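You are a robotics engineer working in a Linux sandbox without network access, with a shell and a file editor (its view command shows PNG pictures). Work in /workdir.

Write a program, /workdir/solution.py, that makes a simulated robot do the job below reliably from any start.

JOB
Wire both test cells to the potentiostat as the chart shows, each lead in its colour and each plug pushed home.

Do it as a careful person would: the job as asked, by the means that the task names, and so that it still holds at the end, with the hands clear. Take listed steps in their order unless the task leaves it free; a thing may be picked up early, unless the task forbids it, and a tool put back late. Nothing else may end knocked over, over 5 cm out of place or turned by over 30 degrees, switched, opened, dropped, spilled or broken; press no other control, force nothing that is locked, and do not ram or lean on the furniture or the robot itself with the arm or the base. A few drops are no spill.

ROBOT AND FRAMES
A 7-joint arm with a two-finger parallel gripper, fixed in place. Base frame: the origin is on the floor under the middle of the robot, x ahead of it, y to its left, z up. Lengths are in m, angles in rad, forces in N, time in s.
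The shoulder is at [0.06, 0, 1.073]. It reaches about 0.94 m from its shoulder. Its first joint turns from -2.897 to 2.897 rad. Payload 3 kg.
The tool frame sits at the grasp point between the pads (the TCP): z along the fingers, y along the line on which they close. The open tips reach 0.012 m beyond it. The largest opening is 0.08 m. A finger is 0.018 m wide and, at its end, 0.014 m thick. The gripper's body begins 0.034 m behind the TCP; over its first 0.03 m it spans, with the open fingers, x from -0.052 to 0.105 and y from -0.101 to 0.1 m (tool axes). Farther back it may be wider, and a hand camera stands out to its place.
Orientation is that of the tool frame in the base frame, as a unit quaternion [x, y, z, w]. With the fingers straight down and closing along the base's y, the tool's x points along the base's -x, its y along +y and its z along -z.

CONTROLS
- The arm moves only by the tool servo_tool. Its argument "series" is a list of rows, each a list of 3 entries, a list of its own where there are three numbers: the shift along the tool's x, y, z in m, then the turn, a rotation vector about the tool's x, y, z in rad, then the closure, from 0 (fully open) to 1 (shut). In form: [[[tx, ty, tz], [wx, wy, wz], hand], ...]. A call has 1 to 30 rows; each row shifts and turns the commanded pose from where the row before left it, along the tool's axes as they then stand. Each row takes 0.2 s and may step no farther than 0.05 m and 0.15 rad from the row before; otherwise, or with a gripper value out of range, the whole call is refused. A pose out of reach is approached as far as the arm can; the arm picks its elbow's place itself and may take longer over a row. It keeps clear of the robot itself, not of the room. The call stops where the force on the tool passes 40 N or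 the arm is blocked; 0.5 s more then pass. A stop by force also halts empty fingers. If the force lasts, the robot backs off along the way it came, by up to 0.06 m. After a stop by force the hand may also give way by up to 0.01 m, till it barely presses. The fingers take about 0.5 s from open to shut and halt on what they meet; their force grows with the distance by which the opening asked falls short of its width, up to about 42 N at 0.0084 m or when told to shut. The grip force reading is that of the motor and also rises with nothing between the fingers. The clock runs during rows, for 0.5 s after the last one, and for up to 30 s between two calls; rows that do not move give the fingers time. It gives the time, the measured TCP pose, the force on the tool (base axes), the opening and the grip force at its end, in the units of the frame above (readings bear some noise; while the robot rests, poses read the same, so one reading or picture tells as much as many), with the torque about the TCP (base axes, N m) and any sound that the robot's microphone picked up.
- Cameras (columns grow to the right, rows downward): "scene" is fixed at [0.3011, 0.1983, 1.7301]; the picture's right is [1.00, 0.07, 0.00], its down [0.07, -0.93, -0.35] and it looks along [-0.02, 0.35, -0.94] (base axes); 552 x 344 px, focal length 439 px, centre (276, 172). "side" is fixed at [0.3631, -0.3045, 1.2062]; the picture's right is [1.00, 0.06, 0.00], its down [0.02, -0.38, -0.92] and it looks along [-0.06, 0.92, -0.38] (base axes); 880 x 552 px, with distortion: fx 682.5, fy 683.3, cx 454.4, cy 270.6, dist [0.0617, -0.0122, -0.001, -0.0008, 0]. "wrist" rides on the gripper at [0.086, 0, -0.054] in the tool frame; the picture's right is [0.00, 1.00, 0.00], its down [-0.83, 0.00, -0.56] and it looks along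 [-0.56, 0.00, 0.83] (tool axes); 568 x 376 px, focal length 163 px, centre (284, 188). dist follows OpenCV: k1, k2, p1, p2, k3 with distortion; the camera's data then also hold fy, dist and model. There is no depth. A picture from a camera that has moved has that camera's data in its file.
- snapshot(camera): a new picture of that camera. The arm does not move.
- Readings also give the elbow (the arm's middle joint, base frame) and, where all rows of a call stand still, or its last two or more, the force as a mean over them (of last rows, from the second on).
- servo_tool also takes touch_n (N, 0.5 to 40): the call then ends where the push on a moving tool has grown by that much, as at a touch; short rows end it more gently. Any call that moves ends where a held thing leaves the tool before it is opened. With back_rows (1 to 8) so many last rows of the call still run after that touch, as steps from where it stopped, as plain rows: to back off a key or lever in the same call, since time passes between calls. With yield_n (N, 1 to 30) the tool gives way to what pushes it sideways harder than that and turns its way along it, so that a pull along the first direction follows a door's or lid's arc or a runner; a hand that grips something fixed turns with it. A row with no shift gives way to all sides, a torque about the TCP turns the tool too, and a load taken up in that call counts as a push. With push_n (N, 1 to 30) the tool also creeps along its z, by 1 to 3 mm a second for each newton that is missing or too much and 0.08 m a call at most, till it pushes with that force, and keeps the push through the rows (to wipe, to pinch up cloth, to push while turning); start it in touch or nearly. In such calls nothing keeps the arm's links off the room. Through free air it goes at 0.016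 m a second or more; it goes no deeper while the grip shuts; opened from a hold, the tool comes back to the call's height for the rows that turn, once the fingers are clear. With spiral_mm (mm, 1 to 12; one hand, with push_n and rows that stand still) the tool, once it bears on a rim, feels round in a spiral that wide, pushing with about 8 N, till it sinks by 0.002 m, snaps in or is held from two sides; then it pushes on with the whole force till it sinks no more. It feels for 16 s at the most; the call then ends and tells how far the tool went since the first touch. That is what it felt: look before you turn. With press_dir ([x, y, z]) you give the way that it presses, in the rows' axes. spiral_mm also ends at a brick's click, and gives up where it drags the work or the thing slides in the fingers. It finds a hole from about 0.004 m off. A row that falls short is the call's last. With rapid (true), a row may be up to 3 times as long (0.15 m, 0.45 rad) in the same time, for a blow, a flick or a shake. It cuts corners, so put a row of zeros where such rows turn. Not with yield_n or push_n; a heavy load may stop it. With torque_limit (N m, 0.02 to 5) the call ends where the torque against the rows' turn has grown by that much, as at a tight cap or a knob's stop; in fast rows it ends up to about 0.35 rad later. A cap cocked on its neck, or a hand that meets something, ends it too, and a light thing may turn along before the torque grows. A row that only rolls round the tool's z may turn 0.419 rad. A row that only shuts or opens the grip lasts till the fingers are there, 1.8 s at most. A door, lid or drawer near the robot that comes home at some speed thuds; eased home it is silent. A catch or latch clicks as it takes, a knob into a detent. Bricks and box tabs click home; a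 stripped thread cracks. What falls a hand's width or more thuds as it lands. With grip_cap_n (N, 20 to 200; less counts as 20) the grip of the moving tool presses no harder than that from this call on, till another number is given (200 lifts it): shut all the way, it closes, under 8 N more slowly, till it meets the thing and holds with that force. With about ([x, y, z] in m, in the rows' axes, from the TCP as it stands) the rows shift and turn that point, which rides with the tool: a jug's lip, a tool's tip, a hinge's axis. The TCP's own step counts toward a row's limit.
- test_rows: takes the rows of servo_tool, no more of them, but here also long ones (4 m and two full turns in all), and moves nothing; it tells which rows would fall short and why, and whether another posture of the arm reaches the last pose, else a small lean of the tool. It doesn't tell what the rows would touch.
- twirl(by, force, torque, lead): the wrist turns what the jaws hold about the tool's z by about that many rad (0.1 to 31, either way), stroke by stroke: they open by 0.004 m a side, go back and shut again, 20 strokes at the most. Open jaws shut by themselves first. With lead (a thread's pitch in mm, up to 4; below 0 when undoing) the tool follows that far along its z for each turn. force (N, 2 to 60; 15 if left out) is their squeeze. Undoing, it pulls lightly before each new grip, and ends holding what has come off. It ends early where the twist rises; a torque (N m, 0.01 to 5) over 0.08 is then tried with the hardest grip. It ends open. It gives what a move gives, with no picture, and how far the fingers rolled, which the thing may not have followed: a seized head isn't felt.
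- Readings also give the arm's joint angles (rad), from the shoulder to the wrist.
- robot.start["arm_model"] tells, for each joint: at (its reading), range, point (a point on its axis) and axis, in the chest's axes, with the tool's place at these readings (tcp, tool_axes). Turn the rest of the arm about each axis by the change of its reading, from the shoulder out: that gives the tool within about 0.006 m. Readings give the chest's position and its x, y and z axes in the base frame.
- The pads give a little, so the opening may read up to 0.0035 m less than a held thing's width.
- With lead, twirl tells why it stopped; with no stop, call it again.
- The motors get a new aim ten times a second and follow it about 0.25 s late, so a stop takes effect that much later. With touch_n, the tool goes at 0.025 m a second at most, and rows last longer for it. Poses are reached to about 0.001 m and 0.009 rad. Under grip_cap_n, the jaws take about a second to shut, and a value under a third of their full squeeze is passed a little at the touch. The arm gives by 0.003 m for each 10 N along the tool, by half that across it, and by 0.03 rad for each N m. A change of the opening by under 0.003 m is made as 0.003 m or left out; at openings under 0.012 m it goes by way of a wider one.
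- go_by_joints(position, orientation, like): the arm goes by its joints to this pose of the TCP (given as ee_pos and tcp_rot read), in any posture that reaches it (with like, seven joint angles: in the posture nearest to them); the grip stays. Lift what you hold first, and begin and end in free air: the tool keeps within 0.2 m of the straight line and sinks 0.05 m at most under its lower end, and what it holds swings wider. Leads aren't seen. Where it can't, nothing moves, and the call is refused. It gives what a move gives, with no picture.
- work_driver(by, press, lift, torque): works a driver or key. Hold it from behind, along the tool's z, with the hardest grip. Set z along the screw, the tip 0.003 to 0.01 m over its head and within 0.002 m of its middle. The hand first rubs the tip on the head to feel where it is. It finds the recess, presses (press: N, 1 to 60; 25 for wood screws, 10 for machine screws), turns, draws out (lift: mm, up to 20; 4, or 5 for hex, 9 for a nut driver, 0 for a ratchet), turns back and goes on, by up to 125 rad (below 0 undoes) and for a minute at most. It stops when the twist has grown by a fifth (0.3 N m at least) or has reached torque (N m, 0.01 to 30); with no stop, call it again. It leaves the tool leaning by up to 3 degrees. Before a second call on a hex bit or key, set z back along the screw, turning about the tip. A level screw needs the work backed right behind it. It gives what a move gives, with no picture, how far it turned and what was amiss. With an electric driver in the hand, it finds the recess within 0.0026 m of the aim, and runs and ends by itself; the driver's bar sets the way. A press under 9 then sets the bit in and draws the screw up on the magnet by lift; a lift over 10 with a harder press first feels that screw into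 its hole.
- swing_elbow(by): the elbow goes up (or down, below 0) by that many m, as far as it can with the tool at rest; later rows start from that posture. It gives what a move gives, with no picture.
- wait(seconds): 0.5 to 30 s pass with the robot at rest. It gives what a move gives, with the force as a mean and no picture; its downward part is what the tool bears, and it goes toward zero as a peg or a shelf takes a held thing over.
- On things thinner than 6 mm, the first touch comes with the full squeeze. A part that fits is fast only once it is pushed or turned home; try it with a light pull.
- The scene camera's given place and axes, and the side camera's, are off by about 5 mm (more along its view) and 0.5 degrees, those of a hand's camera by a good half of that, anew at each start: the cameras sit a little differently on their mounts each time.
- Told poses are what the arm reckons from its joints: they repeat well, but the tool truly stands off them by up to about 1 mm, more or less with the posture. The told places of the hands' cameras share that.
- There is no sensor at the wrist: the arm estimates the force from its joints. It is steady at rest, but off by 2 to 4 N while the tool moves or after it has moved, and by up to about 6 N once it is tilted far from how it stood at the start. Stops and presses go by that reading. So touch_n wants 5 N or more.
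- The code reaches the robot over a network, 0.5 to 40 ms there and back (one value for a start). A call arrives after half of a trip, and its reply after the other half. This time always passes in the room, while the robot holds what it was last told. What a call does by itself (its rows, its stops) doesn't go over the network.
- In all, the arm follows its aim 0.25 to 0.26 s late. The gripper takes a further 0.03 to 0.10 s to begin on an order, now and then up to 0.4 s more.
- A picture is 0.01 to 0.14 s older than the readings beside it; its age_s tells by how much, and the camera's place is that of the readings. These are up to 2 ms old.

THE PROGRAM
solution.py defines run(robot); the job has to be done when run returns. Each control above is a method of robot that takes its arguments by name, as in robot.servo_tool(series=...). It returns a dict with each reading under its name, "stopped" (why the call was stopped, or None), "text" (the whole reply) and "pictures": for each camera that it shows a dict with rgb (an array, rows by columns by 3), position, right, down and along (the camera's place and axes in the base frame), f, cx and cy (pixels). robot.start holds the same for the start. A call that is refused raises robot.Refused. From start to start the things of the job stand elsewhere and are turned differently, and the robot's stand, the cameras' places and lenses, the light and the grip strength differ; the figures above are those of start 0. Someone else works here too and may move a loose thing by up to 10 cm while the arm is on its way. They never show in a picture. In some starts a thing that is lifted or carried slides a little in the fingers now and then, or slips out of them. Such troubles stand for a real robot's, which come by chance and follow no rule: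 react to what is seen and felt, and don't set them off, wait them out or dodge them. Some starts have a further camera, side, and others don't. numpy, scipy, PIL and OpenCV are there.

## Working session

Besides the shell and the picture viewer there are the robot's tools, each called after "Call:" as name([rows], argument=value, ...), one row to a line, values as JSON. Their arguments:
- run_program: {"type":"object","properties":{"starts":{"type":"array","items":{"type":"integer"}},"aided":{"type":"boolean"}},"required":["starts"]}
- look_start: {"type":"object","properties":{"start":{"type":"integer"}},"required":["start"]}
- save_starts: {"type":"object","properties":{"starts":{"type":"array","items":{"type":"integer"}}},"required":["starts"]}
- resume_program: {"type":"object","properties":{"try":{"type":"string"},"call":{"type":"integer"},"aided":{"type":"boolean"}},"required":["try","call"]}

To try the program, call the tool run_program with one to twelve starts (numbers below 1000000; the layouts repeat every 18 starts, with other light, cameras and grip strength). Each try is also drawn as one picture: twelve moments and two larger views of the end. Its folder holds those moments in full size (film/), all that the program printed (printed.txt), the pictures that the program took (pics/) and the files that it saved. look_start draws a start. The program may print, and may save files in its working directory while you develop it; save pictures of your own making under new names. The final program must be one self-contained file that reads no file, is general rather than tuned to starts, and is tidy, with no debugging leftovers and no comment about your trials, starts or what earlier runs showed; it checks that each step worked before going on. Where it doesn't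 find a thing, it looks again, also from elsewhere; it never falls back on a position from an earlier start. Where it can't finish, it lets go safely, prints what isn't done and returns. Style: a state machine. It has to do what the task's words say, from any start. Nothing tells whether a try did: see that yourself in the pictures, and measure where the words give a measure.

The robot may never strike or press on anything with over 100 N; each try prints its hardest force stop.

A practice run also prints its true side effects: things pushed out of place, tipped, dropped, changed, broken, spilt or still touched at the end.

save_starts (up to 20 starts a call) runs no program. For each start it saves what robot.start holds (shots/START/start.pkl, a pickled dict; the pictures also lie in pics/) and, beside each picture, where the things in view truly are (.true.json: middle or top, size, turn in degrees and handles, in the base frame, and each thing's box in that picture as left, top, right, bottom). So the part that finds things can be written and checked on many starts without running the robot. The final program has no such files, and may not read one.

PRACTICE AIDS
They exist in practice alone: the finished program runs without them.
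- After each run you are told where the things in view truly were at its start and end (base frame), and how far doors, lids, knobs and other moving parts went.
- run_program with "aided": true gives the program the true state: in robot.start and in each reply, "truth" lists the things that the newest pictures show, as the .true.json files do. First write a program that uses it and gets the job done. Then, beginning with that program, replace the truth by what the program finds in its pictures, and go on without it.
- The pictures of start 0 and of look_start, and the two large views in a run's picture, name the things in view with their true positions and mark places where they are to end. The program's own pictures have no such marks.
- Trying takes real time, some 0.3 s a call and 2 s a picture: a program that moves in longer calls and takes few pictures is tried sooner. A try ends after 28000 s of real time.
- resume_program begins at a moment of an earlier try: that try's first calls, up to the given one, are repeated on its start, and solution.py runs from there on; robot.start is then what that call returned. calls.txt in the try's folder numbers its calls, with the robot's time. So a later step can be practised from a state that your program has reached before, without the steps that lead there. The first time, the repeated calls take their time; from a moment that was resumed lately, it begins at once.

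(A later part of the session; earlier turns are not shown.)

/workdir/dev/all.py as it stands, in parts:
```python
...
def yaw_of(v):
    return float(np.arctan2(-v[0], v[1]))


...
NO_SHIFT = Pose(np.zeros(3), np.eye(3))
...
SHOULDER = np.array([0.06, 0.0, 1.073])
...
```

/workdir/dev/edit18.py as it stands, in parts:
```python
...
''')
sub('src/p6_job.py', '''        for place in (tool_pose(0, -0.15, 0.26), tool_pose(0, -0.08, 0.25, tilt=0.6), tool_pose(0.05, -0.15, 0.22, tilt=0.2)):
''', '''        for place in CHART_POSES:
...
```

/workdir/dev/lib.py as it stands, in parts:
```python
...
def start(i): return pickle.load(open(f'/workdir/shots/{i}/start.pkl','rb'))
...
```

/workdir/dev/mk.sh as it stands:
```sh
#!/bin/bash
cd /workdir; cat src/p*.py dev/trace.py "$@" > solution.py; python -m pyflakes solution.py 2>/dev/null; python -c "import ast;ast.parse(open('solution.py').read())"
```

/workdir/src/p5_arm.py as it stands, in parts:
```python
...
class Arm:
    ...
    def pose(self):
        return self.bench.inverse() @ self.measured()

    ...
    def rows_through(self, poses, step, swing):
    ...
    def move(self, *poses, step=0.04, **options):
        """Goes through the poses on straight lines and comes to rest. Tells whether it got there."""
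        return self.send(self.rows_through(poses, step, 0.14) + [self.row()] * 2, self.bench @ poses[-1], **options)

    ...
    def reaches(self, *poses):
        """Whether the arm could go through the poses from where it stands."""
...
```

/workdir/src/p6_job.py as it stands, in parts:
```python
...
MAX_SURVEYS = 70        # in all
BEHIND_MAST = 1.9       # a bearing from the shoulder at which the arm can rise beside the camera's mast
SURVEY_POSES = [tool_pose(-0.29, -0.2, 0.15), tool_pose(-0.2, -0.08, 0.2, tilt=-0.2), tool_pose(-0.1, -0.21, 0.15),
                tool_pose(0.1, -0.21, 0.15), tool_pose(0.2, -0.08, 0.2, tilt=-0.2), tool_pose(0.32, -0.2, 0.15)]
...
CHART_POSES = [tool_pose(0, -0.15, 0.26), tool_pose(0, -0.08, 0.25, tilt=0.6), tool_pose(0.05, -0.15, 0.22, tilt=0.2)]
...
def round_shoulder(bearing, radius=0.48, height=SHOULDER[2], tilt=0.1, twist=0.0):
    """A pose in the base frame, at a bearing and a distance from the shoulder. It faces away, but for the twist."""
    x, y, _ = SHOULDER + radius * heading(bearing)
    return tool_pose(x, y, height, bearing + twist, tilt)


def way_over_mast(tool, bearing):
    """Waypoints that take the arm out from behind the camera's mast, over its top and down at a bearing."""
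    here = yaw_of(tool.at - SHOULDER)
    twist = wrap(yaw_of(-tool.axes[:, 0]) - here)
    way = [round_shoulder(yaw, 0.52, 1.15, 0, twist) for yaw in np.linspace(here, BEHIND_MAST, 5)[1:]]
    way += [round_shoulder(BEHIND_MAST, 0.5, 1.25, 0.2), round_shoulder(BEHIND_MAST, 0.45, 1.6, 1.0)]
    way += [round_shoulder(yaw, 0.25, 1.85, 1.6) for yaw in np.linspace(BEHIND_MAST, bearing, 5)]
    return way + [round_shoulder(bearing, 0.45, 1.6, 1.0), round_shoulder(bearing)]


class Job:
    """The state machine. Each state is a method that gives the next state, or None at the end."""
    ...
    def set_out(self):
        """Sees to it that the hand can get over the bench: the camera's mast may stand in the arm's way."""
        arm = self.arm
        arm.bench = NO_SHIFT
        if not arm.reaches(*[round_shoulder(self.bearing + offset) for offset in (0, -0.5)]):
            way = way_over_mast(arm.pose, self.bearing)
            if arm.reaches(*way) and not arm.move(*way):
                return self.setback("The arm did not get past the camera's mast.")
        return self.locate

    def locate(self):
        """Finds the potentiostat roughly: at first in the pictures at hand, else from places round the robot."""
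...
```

Call:
run_program(starts=[215,317,401,402,403,404,405,406,407,408,409,410])

```text
start 215: the program ran to its end; ended at 889 s after 487 calls; force stops 0; side effects: none; picture: runs/030_start215/film.png
truly, at the start (base frame, m): green lead middle [-0.047, 0.545, 0.739]; green plug middle [0.045, 0.609, 0.743], turned -71.0 degrees; green plug middle [0.064, 0.552, 0.743], turned -71.0 degrees; blue lead middle [0.101, 0.502, 0.739]; blue plug middle [0.173, 0.588, 0.743], turned -56.0 degrees; blue plug middle [0.207, 0.539, 0.743], turned -56.0 degrees; red lead middle [-0.097, 0.715, 0.739]; red plug middle [-0.006, 0.781, 0.743], turned -70.0 degrees; red plug middle [0.015, 0.724, 0.743], turned -70.0 degrees; green lead middle [0.358, 0.246, 0.739]; green plug middle [0.396, 0.352, 0.743], turned -36.0 degrees; green plug middle [0.445, 0.317, 0.743], turned -36.0 degrees; blue lead middle [0.24, 0.407, 0.739]; blue plug middle [0.257, 0.517, 0.743], turned -27.0 degrees; blue plug middle [0.312, 0.493, 0.743], turned -24.0 degrees; red lead middle [0.227, 0.353, 0.74]
truly, at the end (base frame, m): green lead middle [0.074, 0.651, 0.758]; green plug middle [0.094, 0.773, 0.78], turned -45.0 degrees; green plug middle [0.196, 0.67, 0.78], turned -45.0 degrees; blue lead middle [0.082, 0.658, 0.764]; blue plug middle [0.066, 0.801, 0.78], turned -45.0 degrees; blue plug middle [0.225, 0.642, 0.78], turned -45.0 degrees; red lead middle [0.125, 0.618, 0.779]; red plug middle [0.253, 0.614, 0.78], turned -45.0 degrees; red plug middle [0.122, 0.744, 0.78], turned -45.0 degrees; green lead middle [0.313, 0.428, 0.779]; green plug middle [0.44, 0.426, 0.78], turned -45.0 degrees; green plug middle [0.31, 0.557, 0.78], turned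 -45.0 degrees; blue lead middle [0.354, 0.386, 0.764]; blue plug middle [0.338, 0.529, 0.78], turned -45.0 degrees; blue plug middle [0.497, 0.37, 0.78], turned -45.0 degrees; red lead middle [0.346, 0.379, 0.758]
Both cells are wired and all plugs are home.

start 317: the program ran to its end; ended at 851 s after 548 calls; force stops 0; side effects: none; picture: runs/030_start317/film.png
truly, at the start (base frame, m): green lead middle [0.068, 0.526, 0.739]; green plug middle [0.118, 0.626, 0.743], turned -42.0 degrees; green plug middle [0.163, 0.586, 0.743], turned -42.0 degrees; blue lead middle [0.162, 0.446, 0.739]; blue plug middle [0.2, 0.551, 0.743], turned -36.0 degrees; blue plug middle [0.249, 0.516, 0.743], turned -36.0 degrees; red lead middle [-0.093, 0.554, 0.738]; red plug middle [-0.029, 0.646, 0.743], turned -50.0 degrees; red plug middle [0.01, 0.6, 0.743], turned -50.0 degrees; green lead middle [0.329, 0.177, 0.739]; green plug middle [0.402, 0.262, 0.743], turned -56.0 degrees; green plug middle [0.435, 0.212, 0.743], turned -56.0 degrees; blue lead middle [0.229, 0.333, 0.739]; blue plug middle [0.257, 0.441, 0.743], turned -30.0 degrees; blue plug middle [0.309, 0.411, 0.743], turned -30.0 degrees; red lead middle [0.267, 0.258, 0.739]
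truly, at the end (base frame, m): green lead middle [0.11, 0.615, 0.758]; green plug middle [0.13, 0.737, 0.78], turned -45.0 degrees; green plug middle [0.232, 0.635, 0.78], turned -45.0 degrees; blue lead middle [0.117, 0.623, 0.764]; blue plug middle [0.101, 0.766, 0.78], turned -45.0 degrees; blue plug middle [0.26, 0.606, 0.78], turned -45.0 degrees; red lead middle [0.16, 0.581, 0.78]; red plug middle [0.289, 0.578, 0.78], turned -45.0 degrees; red plug middle [0.158, 0.709, 0.78], turned -45.0 degrees; green lead middle [0.347, 0.393, 0.778]; green plug middle [0.476, 0.391, 0.78], turned -45.0 degrees; green plug middle [0.345, 0.522, 0.78], turned -45.0 degrees; blue lead middle [0.389, 0.351, 0.764]; blue plug middle [0.373, 0.493, 0.78], turned -45.0 degrees; blue plug middle [0.532, 0.334, 0.78], turned -45.0 degrees; red lead middle [0.382, 0.343, 0.758]
A plug had to be drawn clear first.
Both cells are wired and all plugs are home.

start 401: the program ran to its end; ended at 865 s after 490 calls; force stops 0; side effects: none; picture: runs/030_start401/film.png
truly, at the start (base frame, m): green lead middle [0.108, 0.573, 0.739]; green plug middle [0.201, 0.635, 0.743], turned -72.0 degrees; green plug middle [0.22, 0.578, 0.743], turned -72.0 degrees; blue lead middle [0.232, 0.488, 0.739]; blue plug middle [0.306, 0.572, 0.743], turned -57.0 degrees; blue plug middle [0.339, 0.521, 0.743], turned -57.0 degrees; red lead middle [0.051, 0.666, 0.739]; red plug middle [0.103, 0.766, 0.743], turned -43.0 degrees; red plug middle [0.146, 0.725, 0.743], turned -43.0 degrees; green lead middle [0.477, 0.196, 0.739]; green plug middle [0.544, 0.286, 0.743], turned -53.0 degrees; green plug middle [0.581, 0.238, 0.743], turned -53.0 degrees; blue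 lead middle [0.325, 0.345, 0.739]; blue plug middle [0.345, 0.456, 0.743], turned -25.0 degrees; blue plug middle [0.399, 0.43, 0.743], turned -28.0 degrees; red lead middle [0.412, 0.328, 0.739]
truly, at the end (base frame, m): green lead middle [0.18, 0.616, 0.758]; green plug middle [0.2, 0.737, 0.78], turned -45.0 degrees; green plug middle [0.303, 0.635, 0.78], turned -45.0 degrees; blue lead middle [0.188, 0.623, 0.764]; blue plug middle [0.172, 0.766, 0.78], turned -45.0 degrees; blue plug middle [0.331, 0.607, 0.78], turned -45.0 degrees; red lead middle [0.232, 0.583, 0.779]; red plug middle [0.359, 0.578, 0.78], turned -45.0 degrees; red plug middle [0.228, 0.709, 0.78], turned -45.0 degrees; green lead middle [0.42, 0.394, 0.779]; green plug middle [0.547, 0.391, 0.78], turned -45.0 degrees; green plug middle [0.416, 0.522, 0.78], turned -45.0 degrees; blue lead middle [0.46, 0.35, 0.765]; blue plug middle [0.444, 0.493, 0.78], turned -44.0 degrees; blue plug middle [0.603, 0.334, 0.78], turned -45.0 degrees; red lead middle [0.452, 0.343, 0.758]
Both cells are wired and all plugs are home.

start 402: the program ran to its end; ended at 933 s after 492 calls; force stops 0; side effects: none; picture: runs/030_start402/film.png
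truly, at the start (base frame, m): green lead middle [0.375, 0.536, 0.739]; green plug middle [0.487, 0.527, 0.743], turned -111.0 degrees; green plug middle [0.466, 0.47, 0.743], turned -111.0 degrees; blue lead middle [0.432, 0.352, 0.739]; blue plug middle [0.533, 0.402, 0.743], turned -79.0 degrees; blue plug middle [0.544, 0.343, 0.743], turned -79.0 degrees; red lead middle [0.423, 0.692, 0.739]; red plug middle [0.529, 0.656, 0.743], turned -124.0 degrees; red plug middle [0.495, 0.606, 0.743], turned -124.0 degrees; green lead middle [0.474, -0.035, 0.739]; green plug middle [0.566, 0.028, 0.743], turned -71.0 degrees; green plug middle [0.585, -0.029, 0.743], turned -71.0 degrees; blue lead middle [0.397, 0.216, 0.739]; blue plug middle [0.498, 0.265, 0.743], turned -80.0 degrees; blue plug middle [0.508, 0.206, 0.743], turned -80.0 degrees; red lead middle [0.37, 0.142, 0.739]
truly, at the end (base frame, m): green lead middle [0.513, 0.508, 0.758]; green plug middle [0.613, 0.58, 0.78], turned -90.0 degrees; green plug middle [0.613, 0.435, 0.78], turned -90.0 degrees; blue lead middle [0.523, 0.508, 0.764]; blue plug middle [0.613, 0.62, 0.78], turned -90.0 degrees; blue plug middle [0.613, 0.395, 0.78], turned -90.0 degrees; red lead middle [0.525, 0.449, 0.778]; red plug middle [0.613, 0.355, 0.78], turned -90.0 degrees; red plug middle [0.613, 0.54, 0.78], turned -90.0 degrees; green lead middle [0.525, 0.181, 0.779]; green plug middle [0.613, 0.09, 0.78], turned -90.0 degrees; green plug middle [0.613, 0.275, 0.78], turned -90.0 degrees; blue lead middle [0.523, 0.123, 0.764]; blue plug middle [0.613, 0.235, 0.78], turned -90.0 degrees; blue plug middle [0.613, 0.01, 0.78], turned -91.0 degrees; red lead middle [0.512, 0.123, 0.758]
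A plug had to be drawn clear first.
Both cells are wired and all plugs are home.

start 403: the program ran to its end; ended at 750 s after 424 calls; force stops 0; side effects: none; picture: runs/030_start403/film.png
truly, at the start (base frame, m): green lead middle [0.402, 0.435, 0.739]; green plug middle [0.497, 0.496, 0.743], turned -73.0 degrees; green plug middle [0.514, 0.438, 0.743], turned -73.0 degrees; blue lead middle [0.496, 0.387, 0.739]; blue plug middle [0.61, 0.403, 0.743], turned -104.0 degrees; blue plug middle [0.595, 0.345, 0.743], turned -104.0 degrees; red lead middle [0.458, 0.639, 0.739]; red plug middle [0.569, 0.658, 0.743], turned -96.0 degrees; red plug middle [0.563, 0.598, 0.743], turned -96.0 degrees; green lead middle [0.443, -0.016, 0.739]; green plug middle [0.546, 0.028, 0.743], turned -83.0 degrees; green plug middle [0.553, -0.032, 0.743], turned -83.0 degrees; blue lead middle [0.452, 0.206, 0.739]; blue plug middle [0.547, 0.266, 0.743], turned -73.0 degrees; blue plug middle [0.564, 0.209, 0.743], turned -73.0 degrees; red lead middle [0.506, 0.121, 0.739]
truly, at the end (base frame, m): green lead middle [0.563, 0.509, 0.757]; green plug middle [0.663, 0.58, 0.78], turned -90.0 degrees; green plug middle [0.663, 0.435, 0.78], turned -90.0 degrees; blue lead middle [0.574, 0.506, 0.764]; blue plug middle [0.663, 0.62, 0.78], turned -90.0 degrees; blue plug middle [0.663, 0.395, 0.78], turned -90.0 degrees; red lead middle [0.576, 0.448, 0.778]; red plug middle [0.663, 0.355, 0.78], turned -90.0 degrees; red plug middle [0.663, 0.54, 0.78], turned -90.0 degrees; green lead middle [0.573, 0.182, 0.779]; green plug middle [0.663, 0.09, 0.78], turned -90.0 degrees; green plug middle [0.661, 0.275, 0.78], turned -90.0 degrees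; blue lead middle [0.573, 0.123, 0.764]; blue plug middle [0.663, 0.235, 0.78], turned -90.0 degrees; blue plug middle [0.663, 0.01, 0.78], turned -90.0 degrees; red lead middle [0.563, 0.123, 0.758]
Both cells are wired and all plugs are home.

start 404: the program ran to its end; ended at 882 s after 541 calls; force stops 0; side effects: none; picture: runs/030_start404/film.png
truly, at the start (base frame, m): green lead middle [0.434, 0.536, 0.74]; green plug middle [0.545, 0.52, 0.743], turned -114.0 degrees; green plug middle [0.52, 0.465, 0.743], turned -114.0 degrees; blue lead middle [0.406, 0.392, 0.739]; blue plug middle [0.518, 0.4, 0.743], turned -102.0 degrees; blue plug middle [0.506, 0.341, 0.743], turned -102.0 degrees; red lead middle [0.367, 0.554, 0.739]; red plug middle [0.44, 0.639, 0.743], turned -56.0 degrees; red plug middle [0.474, 0.589, 0.743], turned -56.0 degrees; green lead middle [0.402, 0.058, 0.739]; green plug middle [0.51, 0.028, 0.743], turned -122.0 degrees; green plug middle [0.479, -0.023, 0.743], turned -122.0 degrees; blue lead middle [0.434, 0.231, 0.74]; blue plug middle [0.538, 0.28, 0.743], turned -78.0 degrees; blue plug middle [0.542, 0.224, 0.743], turned -76.0 degrees; red lead middle [0.446, 0.159, 0.74]
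truly, at the end (base frame, m): green lead middle [0.513, 0.511, 0.759]; green plug middle [0.613, 0.58, 0.78], turned -90.0 degrees; green plug middle [0.613, 0.435, 0.78], turned -90.0 degrees; blue lead middle [0.522, 0.508, 0.768]; blue plug middle [0.613, 0.62, 0.78], turned -90.0 degrees; blue plug middle [0.613, 0.395, 0.78], turned -90.0 degrees; red lead middle [0.395, 0.523, 0.739]; red plug middle [0.439, 0.64, 0.743], turned -39.0 degrees; red plug middle [0.483, 0.572, 0.743], turned -22.0 degrees; green lead middle [0.377, -0.03, 0.739]; green plug middle [0.474, -0.017, 0.743], turned -105.0 degrees; green plug middle [0.493, -0.056, 0.743], turned -93.0 degrees; blue lead middle [0.377, 0.126, 0.739]; blue plug middle [0.437, 0.209, 0.743], turned -59.0 degrees; blue plug middle [0.497, 0.164, 0.743], turned -61.0 degrees; red lead middle [0.512, 0.124, 0.76]
A plug had to be drawn clear first.
A plug had to be drawn clear first.
The fingers met something on their way.
The fingers met something on their way.
The fingers met something on their way.
The fingers met something on their way.
The fingers met something on their way.
The fingers met something on their way.
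The fingers met something on their way.
The fingers met something on their way.
The fingers met something on their way.
The fingers met something on their way.
Not done: red socket 3, red socket 6, green socket 7, blue socket 8, green socket 10, blue socket 12

start 405: the program ran to its end; ended at 1037 s after 568 calls; force stops 0; side effects: none; picture: runs/030_start405/film.png
truly, at the start (base frame, m): green lead middle [0.587, 0.058, 0.739]; green plug middle [0.679, -0.006, 0.743], turned -141.0 degrees; green plug middle [0.632, -0.044, 0.743], turned -141.0 degrees; blue lead middle [0.562, -0.074, 0.739]; blue plug middle [0.668, -0.111, 0.743], turned -125.0 degrees; blue plug middle [0.634, -0.161, 0.743], turned -125.0 degrees; red lead middle [0.696, 0.114, 0.739]; red plug middle [0.801, 0.074, 0.743], turned -126.0 degrees; red plug middle [0.765, 0.025, 0.743], turned -126.0 degrees; green lead middle [0.238, -0.34, 0.739]; green plug middle [0.347, -0.368, 0.743], turned -120.0 degrees; green plug middle [0.317, -0.42, 0.743], turned -120.0 degrees; blue lead middle [0.451, -0.185, 0.739]; blue plug middle [0.561, -0.2, 0.743], turned -113.0 degrees; blue plug middle [0.541, -0.253, 0.743], turned -114.0 degrees; red lead middle [0.345, -0.309, 0.74]
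truly, at the end (base frame, m): green lead middle [0.687, -0.039, 0.757]; green plug middle [0.808, -0.058, 0.78], turned -135.0 degrees; green plug middle [0.706, -0.161, 0.78], turned -136.0 degrees; blue lead middle [0.694, -0.046, 0.764]; blue plug middle [0.836, -0.03, 0.78], turned -135.0 degrees; blue plug middle [0.678, -0.189, 0.78], turned -135.0 degrees; red lead middle [0.653, -0.089, 0.778]; red plug middle [0.649, -0.217, 0.78], turned -135.0 degrees; red plug middle [0.78, -0.086, 0.78], turned -135.0 degrees; green lead middle [0.468, -0.282, 0.77]; green plug middle [0.462, -0.405, 0.78], turned -135.0 degrees; green plug middle [0.593, -0.274, 0.78], turned -135.0 degrees; blue lead middle [0.429, -0.325, 0.774]; blue plug middle [0.405, -0.461, 0.78], turned -136.0 degrees; blue plug middle [0.564, -0.302, 0.78], turned -135.0 degrees; red lead middle [0.414, -0.332, 0.763]
A plug had to be drawn clear first.
A plug had to be drawn clear first.
Both cells are wired and all plugs are home.

start 406: the program ran to its end; ended at 911 s after 507 calls; force stops 0; side effects: none; picture: runs/030_start406/film.png
truly, at the start (base frame, m): green lead middle [0.008, 0.5, 0.739]; green plug middle [0.028, 0.611, 0.743], turned -26.0 degrees; green plug middle [0.082, 0.584, 0.743], turned -26.0 degrees; blue lead middle [0.15, 0.506, 0.739]; blue plug middle [0.179, 0.615, 0.743], turned -31.0 degrees; blue plug middle [0.23, 0.584, 0.743], turned -31.0 degrees; red lead middle [-0.108, 0.66, 0.739]; red plug middle [-0.028, 0.739, 0.743], turned -61.0 degrees; red plug middle [0.001, 0.686, 0.743], turned -61.0 degrees; green lead middle [0.27, 0.222, 0.739]; green plug middle [0.36, 0.289, 0.743], turned -69.0 degrees; green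 plug middle [0.381, 0.234, 0.743], turned -69.0 degrees; blue lead middle [0.201, 0.45, 0.743]; blue plug middle [0.255, 0.548, 0.743], turned -45.0 degrees; blue plug middle [0.297, 0.506, 0.743], turned -45.0 degrees; red lead middle [0.19, 0.322, 0.739]
truly, at the end (base frame, m): green lead middle [0.074, 0.651, 0.757]; green plug middle [0.094, 0.773, 0.78], turned -45.0 degrees; green plug middle [0.196, 0.67, 0.78], turned -45.0 degrees; blue lead middle [0.082, 0.659, 0.764]; blue plug middle [0.066, 0.801, 0.78], turned -45.0 degrees; blue plug middle [0.225, 0.642, 0.78], turned -45.0 degrees; red lead middle [0.124, 0.617, 0.778]; red plug middle [0.253, 0.614, 0.78], turned -45.0 degrees; red plug middle [0.122, 0.744, 0.78], turned -45.0 degrees; green lead middle [0.313, 0.431, 0.781]; green plug middle [0.44, 0.426, 0.78], turned -45.0 degrees; green plug middle [0.31, 0.557, 0.78], turned -45.0 degrees; blue lead middle [0.356, 0.391, 0.767]; blue plug middle [0.338, 0.529, 0.78], turned -45.0 degrees; blue plug middle [0.497, 0.37, 0.78], turned -46.0 degrees; red lead middle [0.384, 0.377, 0.763]
A plug had to be drawn clear first.
Both cells are wired and all plugs are home.

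start 407: the program ran to its end; ended at 839 s after 543 calls; force stops 0; side effects: none; picture: runs/030_start407/film.png
truly, at the start (base frame, m): green lead middle [0.068, 0.526, 0.739]; green plug middle [0.118, 0.626, 0.743], turned -42.0 degrees; green plug middle [0.163, 0.586, 0.743], turned -42.0 degrees; blue lead middle [0.162, 0.446, 0.739]; blue plug middle [0.2, 0.551, 0.743], turned -36.0 degrees; blue plug middle [0.249, 0.516, 0.743], turned -36.0 degrees; red lead middle [-0.093, 0.554, 0.738]; red plug middle [-0.029, 0.646, 0.743], turned -50.0 degrees; red plug middle [0.01, 0.6, 0.743], turned -50.0 degrees; green lead middle [0.329, 0.177, 0.739]; green plug middle [0.402, 0.262, 0.743], turned -56.0 degrees; green plug middle [0.435, 0.212, 0.743], turned -56.0 degrees; blue lead middle [0.229, 0.333, 0.739]; blue plug middle [0.257, 0.441, 0.743], turned -30.0 degrees; blue plug middle [0.309, 0.411, 0.743], turned -30.0 degrees; red lead middle [0.267, 0.258, 0.739]
truly, at the end (base frame, m): green lead middle [0.11, 0.616, 0.758]; green plug middle [0.129, 0.737, 0.78], turned -45.0 degrees; green plug middle [0.232, 0.635, 0.78], turned -45.0 degrees; blue lead middle [0.117, 0.623, 0.764]; blue plug middle [0.101, 0.766, 0.78], turned -45.0 degrees; blue plug middle [0.26, 0.607, 0.78], turned -45.0 degrees; red lead middle [0.161, 0.581, 0.779]; red plug middle [0.289, 0.578, 0.78], turned -45.0 degrees; red plug middle [0.158, 0.709, 0.78], turned -45.0 degrees; green lead middle [0.347, 0.393, 0.778]; green plug middle [0.476, 0.391, 0.78], turned -45.0 degrees; green plug middle [0.345, 0.522, 0.78], turned -45.0 degrees; blue lead middle [0.39, 0.351, 0.764]; blue plug middle [0.373, 0.493, 0.78], turned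 -45.0 degrees; blue plug middle [0.532, 0.334, 0.78], turned -45.0 degrees; red lead middle [0.382, 0.343, 0.758]
A plug had to be drawn clear first.
Both cells are wired and all plugs are home.

start 408: the program ran to its end; ended at 1107 s after 627 calls; force stops 0; side effects: none; picture: runs/030_start408/film.png
truly, at the start (base frame, m): green lead middle [0.375, 0.466, 0.739]; green plug middle [0.494, 0.473, 0.743], turned -97.0 degrees; green plug middle [0.468, 0.428, 0.743], turned -93.0 degrees; blue lead middle [0.444, 0.341, 0.739]; blue plug middle [0.556, 0.345, 0.743], turned -104.0 degrees; blue plug middle [0.543, 0.286, 0.743], turned -104.0 degrees; red lead middle [0.41, 0.634, 0.739]; red plug middle [0.519, 0.61, 0.743], turned -118.0 degrees; red plug middle [0.492, 0.556, 0.743], turned -118.0 degrees; green lead middle [0.368, 0.035, 0.739]; green plug middle [0.477, 0.01, 0.743], turned -119.0 degrees; green plug middle [0.448, -0.042, 0.743], turned -119.0 degrees; blue lead middle [0.393, 0.2, 0.739]; blue plug middle [0.499, 0.237, 0.743], turned -86.0 degrees; blue plug middle [0.503, 0.177, 0.743], turned -86.0 degrees; red lead middle [0.454, 0.048, 0.745]
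truly, at the end (base frame, m): green lead middle [0.513, 0.457, 0.758]; green plug middle [0.613, 0.53, 0.78], turned -90.0 degrees; green plug middle [0.613, 0.385, 0.78], turned -90.0 degrees; blue lead middle [0.523, 0.458, 0.764]; blue plug middle [0.613, 0.57, 0.78], turned -90.0 degrees; blue plug middle [0.613, 0.345, 0.78], turned -90.0 degrees; red lead middle [0.525, 0.399, 0.778]; red plug middle [0.613, 0.305, 0.78], turned -91.0 degrees; red plug middle [0.613, 0.49, 0.78], turned -90.0 degrees; green lead middle [0.523, 0.135, 0.78]; green plug middle [0.613, 0.04, 0.78], turned -90.0 degrees; green plug middle [0.612, 0.225, 0.78], turned -89.0 degrees; blue lead middle [0.523, 0.073, 0.766]; blue plug middle [0.613, 0.185, 0.78], turned -90.0 degrees; blue plug middle [0.613, -0.04, 0.78], turned -90.0 degrees; red lead middle [0.513, 0.07, 0.759]
The fingers met something on their way.
The fingers met something on their way.
The fingers met something on their way.
The fingers met something on their way.
The fingers met something on their way.
The fingers met something on their way.
The fingers met something on their way.
The fingers met something on their way.
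Both cells are wired and all plugs are home.

start 409: the program ran to its end; ended at 27 s after 59 calls; force stops 0; side effects: none; picture: runs/030_start409/film.png
truly, at the start (base frame, m): green lead middle [0.016, 0.521, 0.739]; green plug middle [0.054, 0.626, 0.743], turned -36.0 degrees; green plug middle [0.103, 0.591, 0.743], turned -36.0 degrees; blue lead middle [0.112, 0.45, 0.739]; blue plug middle [0.158, 0.552, 0.743], turned -40.0 degrees; blue plug middle [0.204, 0.514, 0.743], turned -40.0 degrees; red lead middle [-0.092, 0.779, 0.738]; red plug middle [0.011, 0.821, 0.743], turned -83.0 degrees; red plug middle [0.019, 0.762, 0.743], turned -83.0 degrees; green lead middle [0.388, 0.252, 0.739]; green plug middle [0.417, 0.361, 0.743], turned -31.0 degrees; green plug middle [0.468, 0.33, 0.743], turned -31.0 degrees; blue lead middle [0.238, 0.415, 0.739]; blue plug middle [0.277, 0.519, 0.743], turned -35.0 degrees; blue plug middle [0.327, 0.485, 0.743], turned -35.0 degrees; red lead middle [0.277, 0.296, 0.739]
truly, at the end (base frame, m): green lead middle [0.016, 0.521, 0.739]; green plug middle [0.054, 0.626, 0.743], turned -36.0 degrees; green plug middle [0.103, 0.591, 0.743], turned -36.0 degrees; blue lead middle [0.112, 0.45, 0.739]; blue plug middle [0.158, 0.552, 0.743], turned -40.0 degrees; blue plug middle [0.204, 0.514, 0.743], turned -40.0 degrees; red lead middle [-0.092, 0.779, 0.738]; red plug middle [0.011, 0.821, 0.743], turned -83.0 degrees; red plug middle [0.019, 0.762, 0.743], turned -83.0 degrees; green lead middle [0.388, 0.252, 0.739]; green plug middle [0.417, 0.361, 0.743], turned -31.0 degrees; green plug middle [0.468, 0.33, 0.743], turned -31.0 degrees; blue lead middle [0.238,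 0.415, 0.739]; blue plug middle [0.277, 0.519, 0.743], turned -35.0 degrees; blue plug middle [0.327, 0.485, 0.743], turned -35.0 degrees; red lead middle [0.277, 0.296, 0.739]
The hand did not get in front of the chart.
The hand did not get in front of the chart.
The hand did not get in front of the chart.
The hand did not get in front of the chart.
The hand did not get in front of the chart.
The hand did not get in front of the chart.
The hand did not get in front of the chart.
The hand did not get in front of the chart.
The hand did not get in front of the chart.
The hand did not get in front of the chart.
The hand did not get in front of the chart.
Not done: all of the wiring

start 410: the program ran to its end; ended at 954 s after 583 calls; force stops 0; side effects: none; picture: runs/030_start410/film.png
truly, at the start (base frame, m): green lead middle [0.441, 0.424, 0.739]; green plug middle [0.544, 0.468, 0.743], turned -83.0 degrees; green plug middle [0.551, 0.408, 0.743], turned -83.0 degrees; blue lead middle [0.434, 0.301, 0.74]; blue plug middle [0.535, 0.343, 0.743], turned -84.0 degrees; blue plug middle [0.547, 0.289, 0.743], turned -83.0 degrees; red lead middle [0.327, 0.588, 0.738]; red plug middle [0.436, 0.561, 0.743], turned -119.0 degrees; red plug middle [0.407, 0.509, 0.743], turned -119.0 degrees; green lead middle [0.431, -0.075, 0.739]; green plug middle [0.523, -0.011, 0.743], turned -71.0 degrees; green plug middle [0.543, -0.068, 0.743], turned -71.0 degrees; blue lead middle [0.461, 0.234, 0.74]; blue plug middle [0.568, 0.237, 0.743], turned -108.0 degrees; blue plug middle [0.563, 0.175, 0.743], turned -105.0 degrees; red lead middle [0.429, 0.066, 0.739]
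truly, at the end (base frame, m): green lead middle [0.513, 0.458, 0.757]; green plug middle [0.613, 0.53, 0.78], turned -90.0 degrees; green plug middle [0.613, 0.385, 0.78], turned -90.0 degrees; blue lead middle [0.524, 0.458, 0.763]; blue plug middle [0.613, 0.57, 0.78], turned -90.0 degrees; blue plug middle [0.613, 0.345, 0.78], turned -90.0 degrees; red lead middle [0.524, 0.398, 0.778]; red plug middle [0.613, 0.305, 0.78], turned -90.0 degrees; red plug middle [0.613, 0.49, 0.78], turned -90.0 degrees; green lead middle [0.525, 0.132, 0.779]; green plug middle [0.613, 0.04, 0.78], turned -90.0 degrees; green plug middle [0.613, 0.225, 0.78], turned -90.0 degrees; blue lead middle [0.524, 0.072, 0.763]; blue plug middle [0.613, 0.185, 0.78], turned -90.0 degrees; blue plug middle [0.613, -0.04, 0.78], turned -90.0 degrees; red lead middle [0.513, 0.074, 0.757]
Both cells are wired and all plugs are home.
```

```bash
cd /workdir; ls runs/030_start409 runs/030_start404; head -14 runs/030_start409/calls.txt; cat > dev/probe.py <<'E'

def run(robot):
    job = Job(robot)
    arm = job.arm
    print('bearing', round(job.bearing,2), 'here', round(yaw_of(arm.pose.at - SHOULDER),2), robot.start['joint angles'], robot.start['ee_pos'], robot.start['elbow'])
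    def t(*p):
        try: return robot.test_rows(series=arm.rows_through(p, 1.0, 2.0))['text'][:230]
        except robot.Refused as e: return str(e)
    def show(t): print(t, arm.reply['stopped'], arm.reply['ee_pos'], arm.reply['joint angles'], arm.reply['elbow'], [l for l in arm.reply['text'].splitlines() if ':' not in l or 'reach' in l or 'short' in l])
    print('B', t(round_shoulder(job.bearing), round_shoulder(job.bearing-.5)))
    print('W', t(*way_over_mast(arm.pose, job.bearing)))
    s = job.locate()
    print(s.__name__, yaw_of(arm.bench.at - SHOULDER), np.linalg.norm((arm.bench.at - SHOULDER)[:2]))
    print('C', t(*CHART_POSES))
    show(arm.move(CHART_POSES[0]))
    arm.bench = NO_SHIFT
    print('B', t(round_shoulder(job.bearing), round_shoulder(job.bearing-.5)))
    print('W', t(*way_over_mast(arm.pose, job.bearing)))
E
dev/mk.sh dev/probe.py
```

```text
runs/030_start404:
calls.txt
film
film.png
pics
printed.txt
solution.py

runs/030_start409:
calls.txt
film
film.png
pics
printed.txt
solution.py
1 0.1 s test_rows
2 0.1 s test_rows
3 2.8 s servo_tool
4 2.9 s test_rows
5 2.9 s test_rows
6 3.6 s servo_tool
7 3.7 s snapshot
8 4.5 s servo_tool
9 4.5 s test_rows
10 4.5 s test_rows
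11 8.0 s servo_tool
12 8.1 s snapshot
13 9.9 s servo_tool
14 10.0 s snapshot
```

Call:
run_program(starts=[409], aided=true)

```text
start 409: the program ran to its end; ended at 3 s after 6 calls; force stops 0; side effects: none; picture: runs/031_start409/film.png
truly, at the start (base frame, m): green lead middle [0.016, 0.521, 0.739]; green plug middle [0.054, 0.626, 0.743], turned -36.0 degrees; green plug middle [0.103, 0.591, 0.743], turned -36.0 degrees; blue lead middle [0.112, 0.45, 0.739]; blue plug middle [0.158, 0.552, 0.743], turned -40.0 degrees; blue plug middle [0.204, 0.514, 0.743], turned -40.0 degrees; red lead middle [-0.092, 0.779, 0.738]; red plug middle [0.011, 0.821, 0.743], turned -83.0 degrees; red plug middle [0.019, 0.762, 0.743], turned -83.0 degrees; green lead middle [0.388, 0.252, 0.739]; green plug middle [0.417, 0.361, 0.743], turned -31.0 degrees; green plug middle [0.468, 0.33, 0.743], turned -31.0 degrees; blue lead middle [0.238, 0.415, 0.739]; blue plug middle [0.277, 0.519, 0.743], turned -35.0 degrees; blue plug middle [0.327, 0.485, 0.743], turned -35.0 degrees; red lead middle [0.277, 0.296, 0.739]
truly, at the end (base frame, m): green lead middle [0.016, 0.521, 0.739]; green plug middle [0.054, 0.626, 0.743], turned -36.0 degrees; green plug middle [0.103, 0.591, 0.743], turned -36.0 degrees; blue lead middle [0.112, 0.45, 0.739]; blue plug middle [0.158, 0.552, 0.743], turned -40.0 degrees; blue plug middle [0.204, 0.514, 0.743], turned -40.0 degrees; red lead middle [-0.092, 0.779, 0.738]; red plug middle [0.011, 0.821, 0.743], turned -83.0 degrees; red plug middle [0.019, 0.762, 0.743], turned -83.0 degrees; green lead middle [0.388, 0.252, 0.739]; green plug middle [0.417, 0.361, 0.743], turned -31.0 degrees;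 green plug middle [0.468, 0.33, 0.743], turned -31.0 degrees; blue lead middle [0.238, 0.415, 0.739]; blue plug middle [0.277, 0.519, 0.743], turned -35.0 degrees; blue plug middle [0.327, 0.485, 0.743], turned -35.0 degrees; red lead middle [0.277, 0.296, 0.739]
bearing 0.11 here 0.57 [1.016, -0.649, 0.988, 2.381, 0.569, 1.22, 1.677] [-0.1742, 0.3685, 1.0765] [-0.08, -0.0949, 1.352]
B would fall short: row 1, 2 (row 1: the arm would meet the robot's body; short by 0.107 m and 0.838 rad; another posture of the arm reaches the last pose)
W would fall short: row 14 (row 14: the arm would meet the robot's body; short by 0.444 m and 0.75 rad; another posture of the arm reaches the last pose)
study -0.3737202849471828 0.6360508696238104
C would fall short: row 1, 2, 3 (row 1: the arm would meet the robot's body; short by 0.277 m and 0.559 rad; another posture of the arm reaches the last pose)
False None [-0.074, 0.4019, 1.0557] [0.346, -1.37, 1.127, 2.379, 1.108, 1.717, 0.812] [-0.25, -0.0318, 1.1711] ["out of reach, approached as far as the arm can: row 3 (row 3: the arm would meet the robot's body; short by 0.008 m and 0.017 rad)"]
B would fall short: row 1, 2 (row 1: the arm would meet the robot's body; short by 0.087 m and 1.117 rad; another posture of the arm reaches the last pose)
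W would fall short: row 12 (row 12: the arm would meet the robot's body; short by 0.079 m and 0.157 rad; another posture of the arm reaches the last pose)
```

View /workdir/runs/030_start404/film.png

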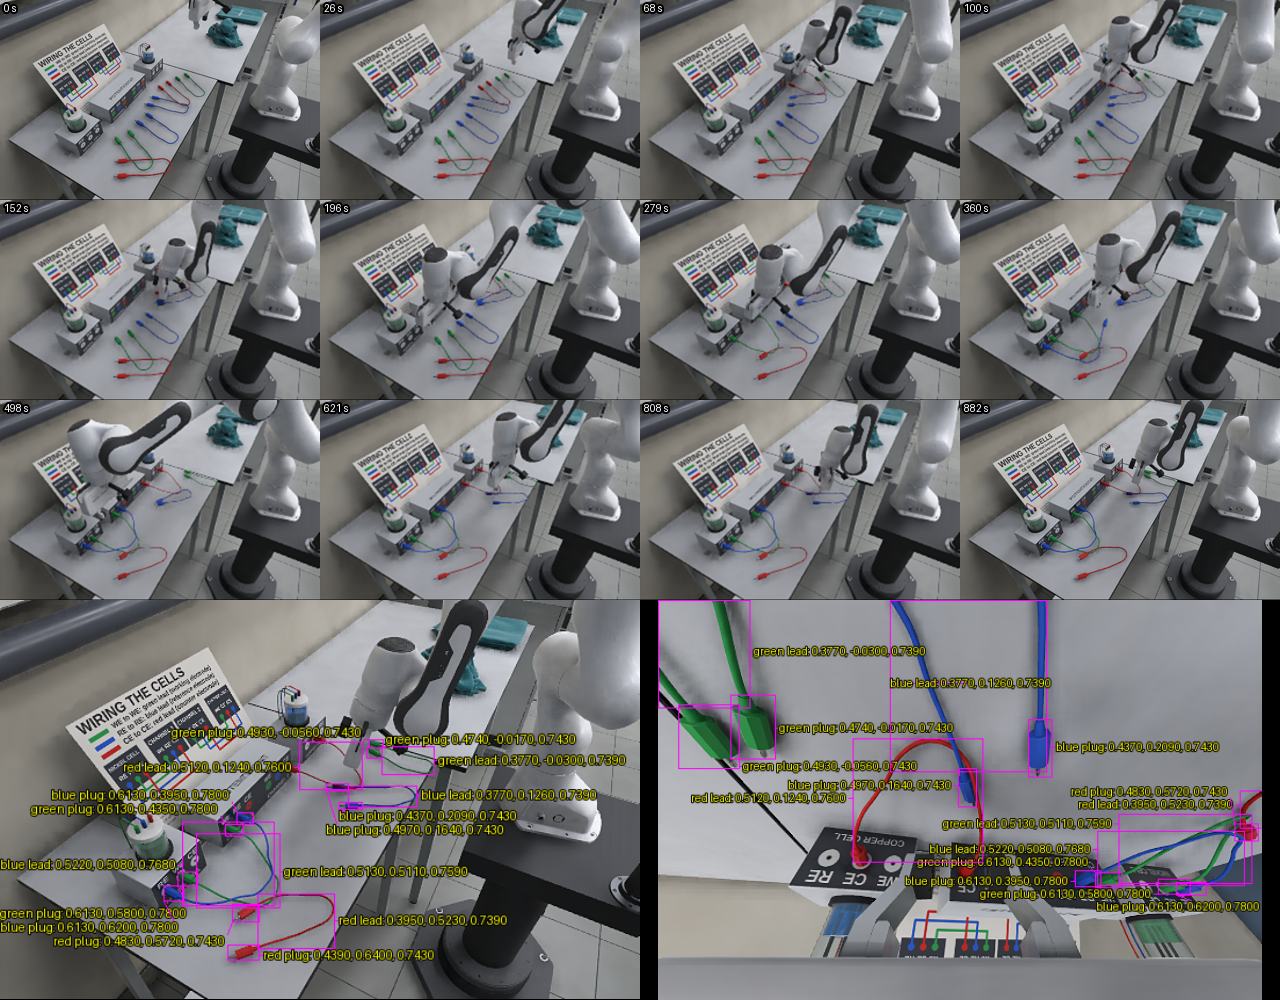

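```bash
cd /workdir; python - <<'E'
def edit(p,pairs):
    s=open(p).read()
    for a,b in pairs:
        assert s.count(a)==1,a
        s=s.replace(a,b)
    open(p,'w').write(s)
edit('src/p6_job.py',[
('''BEHIND_MAST = 1.9       # a bearing from the shoulder at which the arm can rise beside the camera's mast
''',''),
('''def way_over_mast(tool, bearing):
    """Waypoints that take the arm out from behind the camera's mast, over its top and down at a bearing."""
''','''def way_over_mast(tool, up_at, down_at):
    """Waypoints that take the hand out from behind the camera's mast: up at one bearing and down at another."""
'''),
('np.linspace(here, BEHIND_MAST, 5)','np.linspace(here, up_at, 5)'),
('[round_shoulder(BEHIND_MAST, 0.5, 1.25, 0.2), round_shoulder(BEHIND_MAST, 0.45, 1.6, 1.0)]','[round_shoulder(up_at, 0.5, 1.25, 0.2), round_shoulder(up_at, 0.45, 1.6, 1.0)]'),
('np.linspace(BEHIND_MAST, bearing, 5)','np.linspace(up_at, down_at, 5)'),
('[round_shoulder(bearing, 0.45, 1.6, 1.0), round_shoulder(bearing)]','[round_shoulder(down_at, 0.45, 1.6, 1.0), round_shoulder(down_at)]'),
('''            way = way_over_mast(arm.pose, self.bearing)
            if arm.reaches(*way) and not arm.move(*way):
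''','''            ways = [way_over_mast(arm.pose, up_at, self.bearing + offset)
                    for up_at in (1.9, 2.2, 1.7) for offset in (-0.5, -0.8, -0.2)]
            way = next((way for way in ways if arm.reaches(*way)), None)
            if way and not arm.move(*way):
'''),
])
E
dev/mk.sh; tail -150 runs/030_start404/calls.txt | awk '{printf "%s:%s:%s ", $1,$2,substr($4,1,4)}'
```

```text
392:669.6:snap 393:671.3:serv 394:671.3:snap 395:672.1:test 396:674.3:serv 397:674.3:snap 398:675.7:serv 399:678.1:serv 400:679.2:serv 401:684.3:serv 402:686.1:serv 403:686.1:snap 404:688.2:serv 405:688.2:snap 406:690.3:serv 407:690.3:snap 408:692.5:serv 409:692.6:snap 410:694.6:serv 411:694.6:snap 412:696.5:serv 413:696.5:snap 414:702.2:serv 415:702.3:snap 416:703.9:serv 417:704.0:snap 418:704.8:test 419:706.9:serv 420:707.0:snap 421:708.4:serv 422:710.9:serv 423:712.0:serv 424:717.3:serv 425:719.3:serv 426:719.4:snap 427:721.4:serv 428:721.5:snap 429:723.5:serv 430:723.5:snap 431:725.8:serv 432:725.8:snap 433:727.9:serv 434:727.9:snap 435:729.8:serv 436:729.8:snap 437:735.7:serv 438:735.8:snap 439:737.4:serv 440:737.5:snap 441:738.2:test 442:740.1:serv 443:740.2:snap 444:741.7:serv 445:742.5:serv 446:743.6:serv 447:748.0:serv 448:750.0:serv 449:750.0:snap 450:752.0:serv 451:752.1:snap 452:754.2:serv 453:754.3:snap 454:756.3:serv 455:756.3:snap 456:758.4:serv 457:758.4:snap 458:760.2:serv 459:760.3:snap 460:766.2:serv 461:766.3:snap 462:767.9:serv 463:768.0:snap 464:768.7:test 465:770.9:serv 466:770.9:snap 467:772.3:serv 468:775.1:serv 469:776.2:serv 470:781.8:serv 471:784.3:serv 472:786.0:go_b 473:788.0:serv 474:788.0:snap 475:789.9:serv 476:789.9:snap 477:792.0:serv 478:792.0:snap 479:794.3:serv 480:794.3:snap 481:796.4:serv 482:796.4:snap 483:798.5:serv 484:798.5:snap 485:803.1:serv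 486:803.1:snap 487:804.8:serv 488:804.8:snap 489:805.6:test 490:807.8:serv 491:807.8:snap 492:809.2:serv 493:811.6:serv 494:812.7:serv 495:818.0:serv 496:819.9:serv 497:820.0:snap 498:822.0:serv 499:822.0:snap 500:824.1:serv 501:824.1:snap 502:826.4:serv 503:826.4:snap 504:828.5:serv 505:828.5:snap 506:830.4:serv 507:830.4:snap 508:836.5:serv 509:836.6:snap 510:838.2:serv 511:838.3:snap 512:839.1:test 513:841.4:serv 514:841.4:snap 515:842.4:serv 516:843.4:serv 517:844.5:serv 518:848.6:serv 519:850.5:serv 520:850.6:snap 521:852.6:serv 522:852.7:snap 523:854.7:serv 524:854.7:snap 525:857.0:serv 526:857.0:snap 527:859.1:serv 528:859.1:snap 529:861.0:serv 530:861.0:snap 531:866.9:serv 532:866.9:snap 533:868.6:serv 534:868.6:snap 535:869.4:test 536:871.5:serv 537:871.6:snap 538:873.0:serv 539:875.8:serv 540:877.0:serv 541:882.2:serv 
```

Call:
run_program(starts=[404,408,409], aided=true)

```text
start 404: the program ran to its end; ended at 939 s after 518 calls; force stops 0; side effects: none; picture: runs/032_start404/film.png
truly, at the start (base frame, m): green lead middle [0.434, 0.536, 0.74]; green plug middle [0.545, 0.52, 0.743], turned -114.0 degrees; green plug middle [0.52, 0.465, 0.743], turned -114.0 degrees; blue lead middle [0.406, 0.392, 0.739]; blue plug middle [0.518, 0.4, 0.743], turned -102.0 degrees; blue plug middle [0.506, 0.341, 0.743], turned -102.0 degrees; red lead middle [0.367, 0.554, 0.739]; red plug middle [0.44, 0.639, 0.743], turned -56.0 degrees; red plug middle [0.474, 0.589, 0.743], turned -56.0 degrees; green lead middle [0.402, 0.058, 0.739]; green plug middle [0.51, 0.028, 0.743], turned -122.0 degrees; green plug middle [0.479, -0.023, 0.743], turned -122.0 degrees; blue lead middle [0.434, 0.231, 0.74]; blue plug middle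 [0.538, 0.28, 0.743], turned -78.0 degrees; blue plug middle [0.542, 0.224, 0.743], turned -76.0 degrees; red lead middle [0.446, 0.159, 0.74]
truly, at the end (base frame, m): green lead middle [0.513, 0.507, 0.757]; green plug middle [0.613, 0.58, 0.78], turned -90.0 degrees; green plug middle [0.613, 0.435, 0.78], turned -90.0 degrees; blue lead middle [0.525, 0.507, 0.761]; blue plug middle [0.613, 0.62, 0.78], turned -90.0 degrees; blue plug middle [0.613, 0.395, 0.78], turned -90.0 degrees; red lead middle [0.519, 0.451, 0.769]; red plug middle [0.613, 0.355, 0.78], turned -90.0 degrees; red plug middle [0.613, 0.54, 0.78], turned -90.0 degrees; green lead middle [0.526, 0.182, 0.777]; green plug middle [0.613, 0.09, 0.78], turned -90.0 degrees; green plug middle [0.613, 0.275, 0.78], turned -90.0 degrees; blue lead middle [0.525, 0.121, 0.759]; blue plug middle [0.613, 0.235, 0.78], turned -90.0 degrees; blue plug middle [0.613, 0.01, 0.78], turned -90.0 degrees; red lead middle [0.531, 0.104, 0.768]
A plug had to be drawn clear first.
A plug had to be drawn clear first.
The plug does not sit in the fingers as it should.
Both cells are wired and all plugs are home.

start 408: the program ran to its end; ended at 1319 s after 769 calls; force stops 3, the hardest at 40 N; side effects: none; picture: runs/032_start408/film.png
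truly, at the start (base frame, m): green lead middle [0.375, 0.466, 0.739]; green plug middle [0.494, 0.473, 0.743], turned -97.0 degrees; green plug middle [0.468, 0.428, 0.743], turned -93.0 degrees; blue lead middle [0.444, 0.341, 0.739]; blue plug middle [0.556, 0.345, 0.743], turned -104.0 degrees; blue plug middle [0.543, 0.286, 0.743], turned -104.0 degrees; red lead middle [0.41, 0.634, 0.739]; red plug middle [0.519, 0.61, 0.743], turned -118.0 degrees; red plug middle [0.492, 0.556, 0.743], turned -118.0 degrees; green lead middle [0.368, 0.035, 0.739]; green plug middle [0.477, 0.01, 0.743], turned -119.0 degrees; green plug middle [0.448, -0.042, 0.743], turned -119.0 degrees; blue lead middle [0.393, 0.2, 0.739]; blue plug middle [0.499, 0.237, 0.743], turned -86.0 degrees; blue plug middle [0.503, 0.177, 0.743], turned -86.0 degrees; red lead middle [0.454, 0.048, 0.745]
truly, at the end (base frame, m): green lead middle [0.513, 0.457, 0.758]; green plug middle [0.613, 0.53, 0.78], turned -90.0 degrees; green plug middle [0.613, 0.385, 0.78], turned -90.0 degrees; blue lead middle [0.523, 0.458, 0.764]; blue plug middle [0.613, 0.57, 0.78], turned -90.0 degrees; blue plug middle [0.613, 0.345, 0.78], turned -90.0 degrees; red lead middle [0.525, 0.398, 0.778]; red plug middle [0.613, 0.305, 0.78], turned -90.0 degrees; red plug middle [0.613, 0.49, 0.78], turned -90.0 degrees; green lead middle [0.522, 0.134, 0.779]; green plug middle [0.613, 0.04, 0.78], turned -90.0 degrees; green plug middle [0.613, 0.225, 0.78], turned -90.0 degrees; blue lead middle [0.523, 0.073, 0.766]; blue plug middle [0.613, 0.185, 0.78], turned -90.0 degrees; blue plug middle [0.613, -0.04, 0.78], turned -90.0 degrees; red lead middle [0.513, 0.073, 0.759]
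The fingers met something on their way.
The fingers met something on their way.
The fingers met something on their way.
The fingers met something on their way.
The fingers met something on their way.
The fingers met something on their way.
The fingers met something on their way.
The fingers met something on their way.
The fingers met something on their way.
The fingers met something on their way.
The fingers met something on their way.
The fingers met something on their way.
The fingers met something on their way.
Both cells are wired and all plugs are home.

start 409: the program ran to its end; ended at 1131 s after 634 calls; force stops 0; side effects: none; picture: runs/032_start409/film.png
truly, at the start (base frame, m): green lead middle [0.016, 0.521, 0.739]; green plug middle [0.054, 0.626, 0.743], turned -36.0 degrees; green plug middle [0.103, 0.591, 0.743], turned -36.0 degrees; blue lead middle [0.112, 0.45, 0.739]; blue plug middle [0.158, 0.552, 0.743], turned -40.0 degrees; blue plug middle [0.204, 0.514, 0.743], turned -40.0 degrees; red lead middle [-0.092, 0.779, 0.738]; red plug middle [0.011, 0.821, 0.743], turned -83.0 degrees; red plug middle [0.019, 0.762, 0.743], turned -83.0 degrees; green lead middle [0.388, 0.252, 0.739]; green plug middle [0.417, 0.361, 0.743], turned -31.0 degrees; green plug middle [0.468, 0.33, 0.743], turned -31.0 degrees; blue lead middle [0.238, 0.415, 0.739]; blue plug middle [0.277, 0.519, 0.743], turned -35.0 degrees; blue plug middle [0.327, 0.485, 0.743], turned -35.0 degrees; red lead middle [0.277, 0.296, 0.739]
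truly, at the end (base frame, m): green lead middle [0.075, 0.651, 0.757]; green plug middle [0.094, 0.773, 0.78], turned -45.0 degrees; green plug middle [0.197, 0.67, 0.78], turned -45.0 degrees; blue lead middle [0.089, 0.664, 0.767]; blue plug middle [0.225, 0.642, 0.78], turned -45.0 degrees; blue plug middle [0.066, 0.801, 0.78], turned -44.0 degrees; red lead middle [0.115, 0.621, 0.773]; red plug middle [0.253, 0.614, 0.78], turned -45.0 degrees; red plug middle [0.122, 0.744, 0.78], turned -45.0 degrees; green lead middle [0.32, 0.432, 0.774]; green plug middle [0.44, 0.426, 0.78], turned -45.0 degrees; green plug middle [0.31, 0.557, 0.78], turned -45.0 degrees; blue lead middle [0.357, 0.394, 0.771]; blue plug middle [0.497, 0.37, 0.78], turned -45.0 degrees; blue plug middle [0.338, 0.529, 0.78], turned -45.0 degrees; red lead middle [0.346, 0.379, 0.758]
The fingers did not shut on the plug alone.
The fingers did not shut on the plug alone.
The fingers did not shut on the plug alone.
The fingers did not shut on the plug alone.
A plug had to be drawn clear first.
Both cells are wired and all plugs are home.
```

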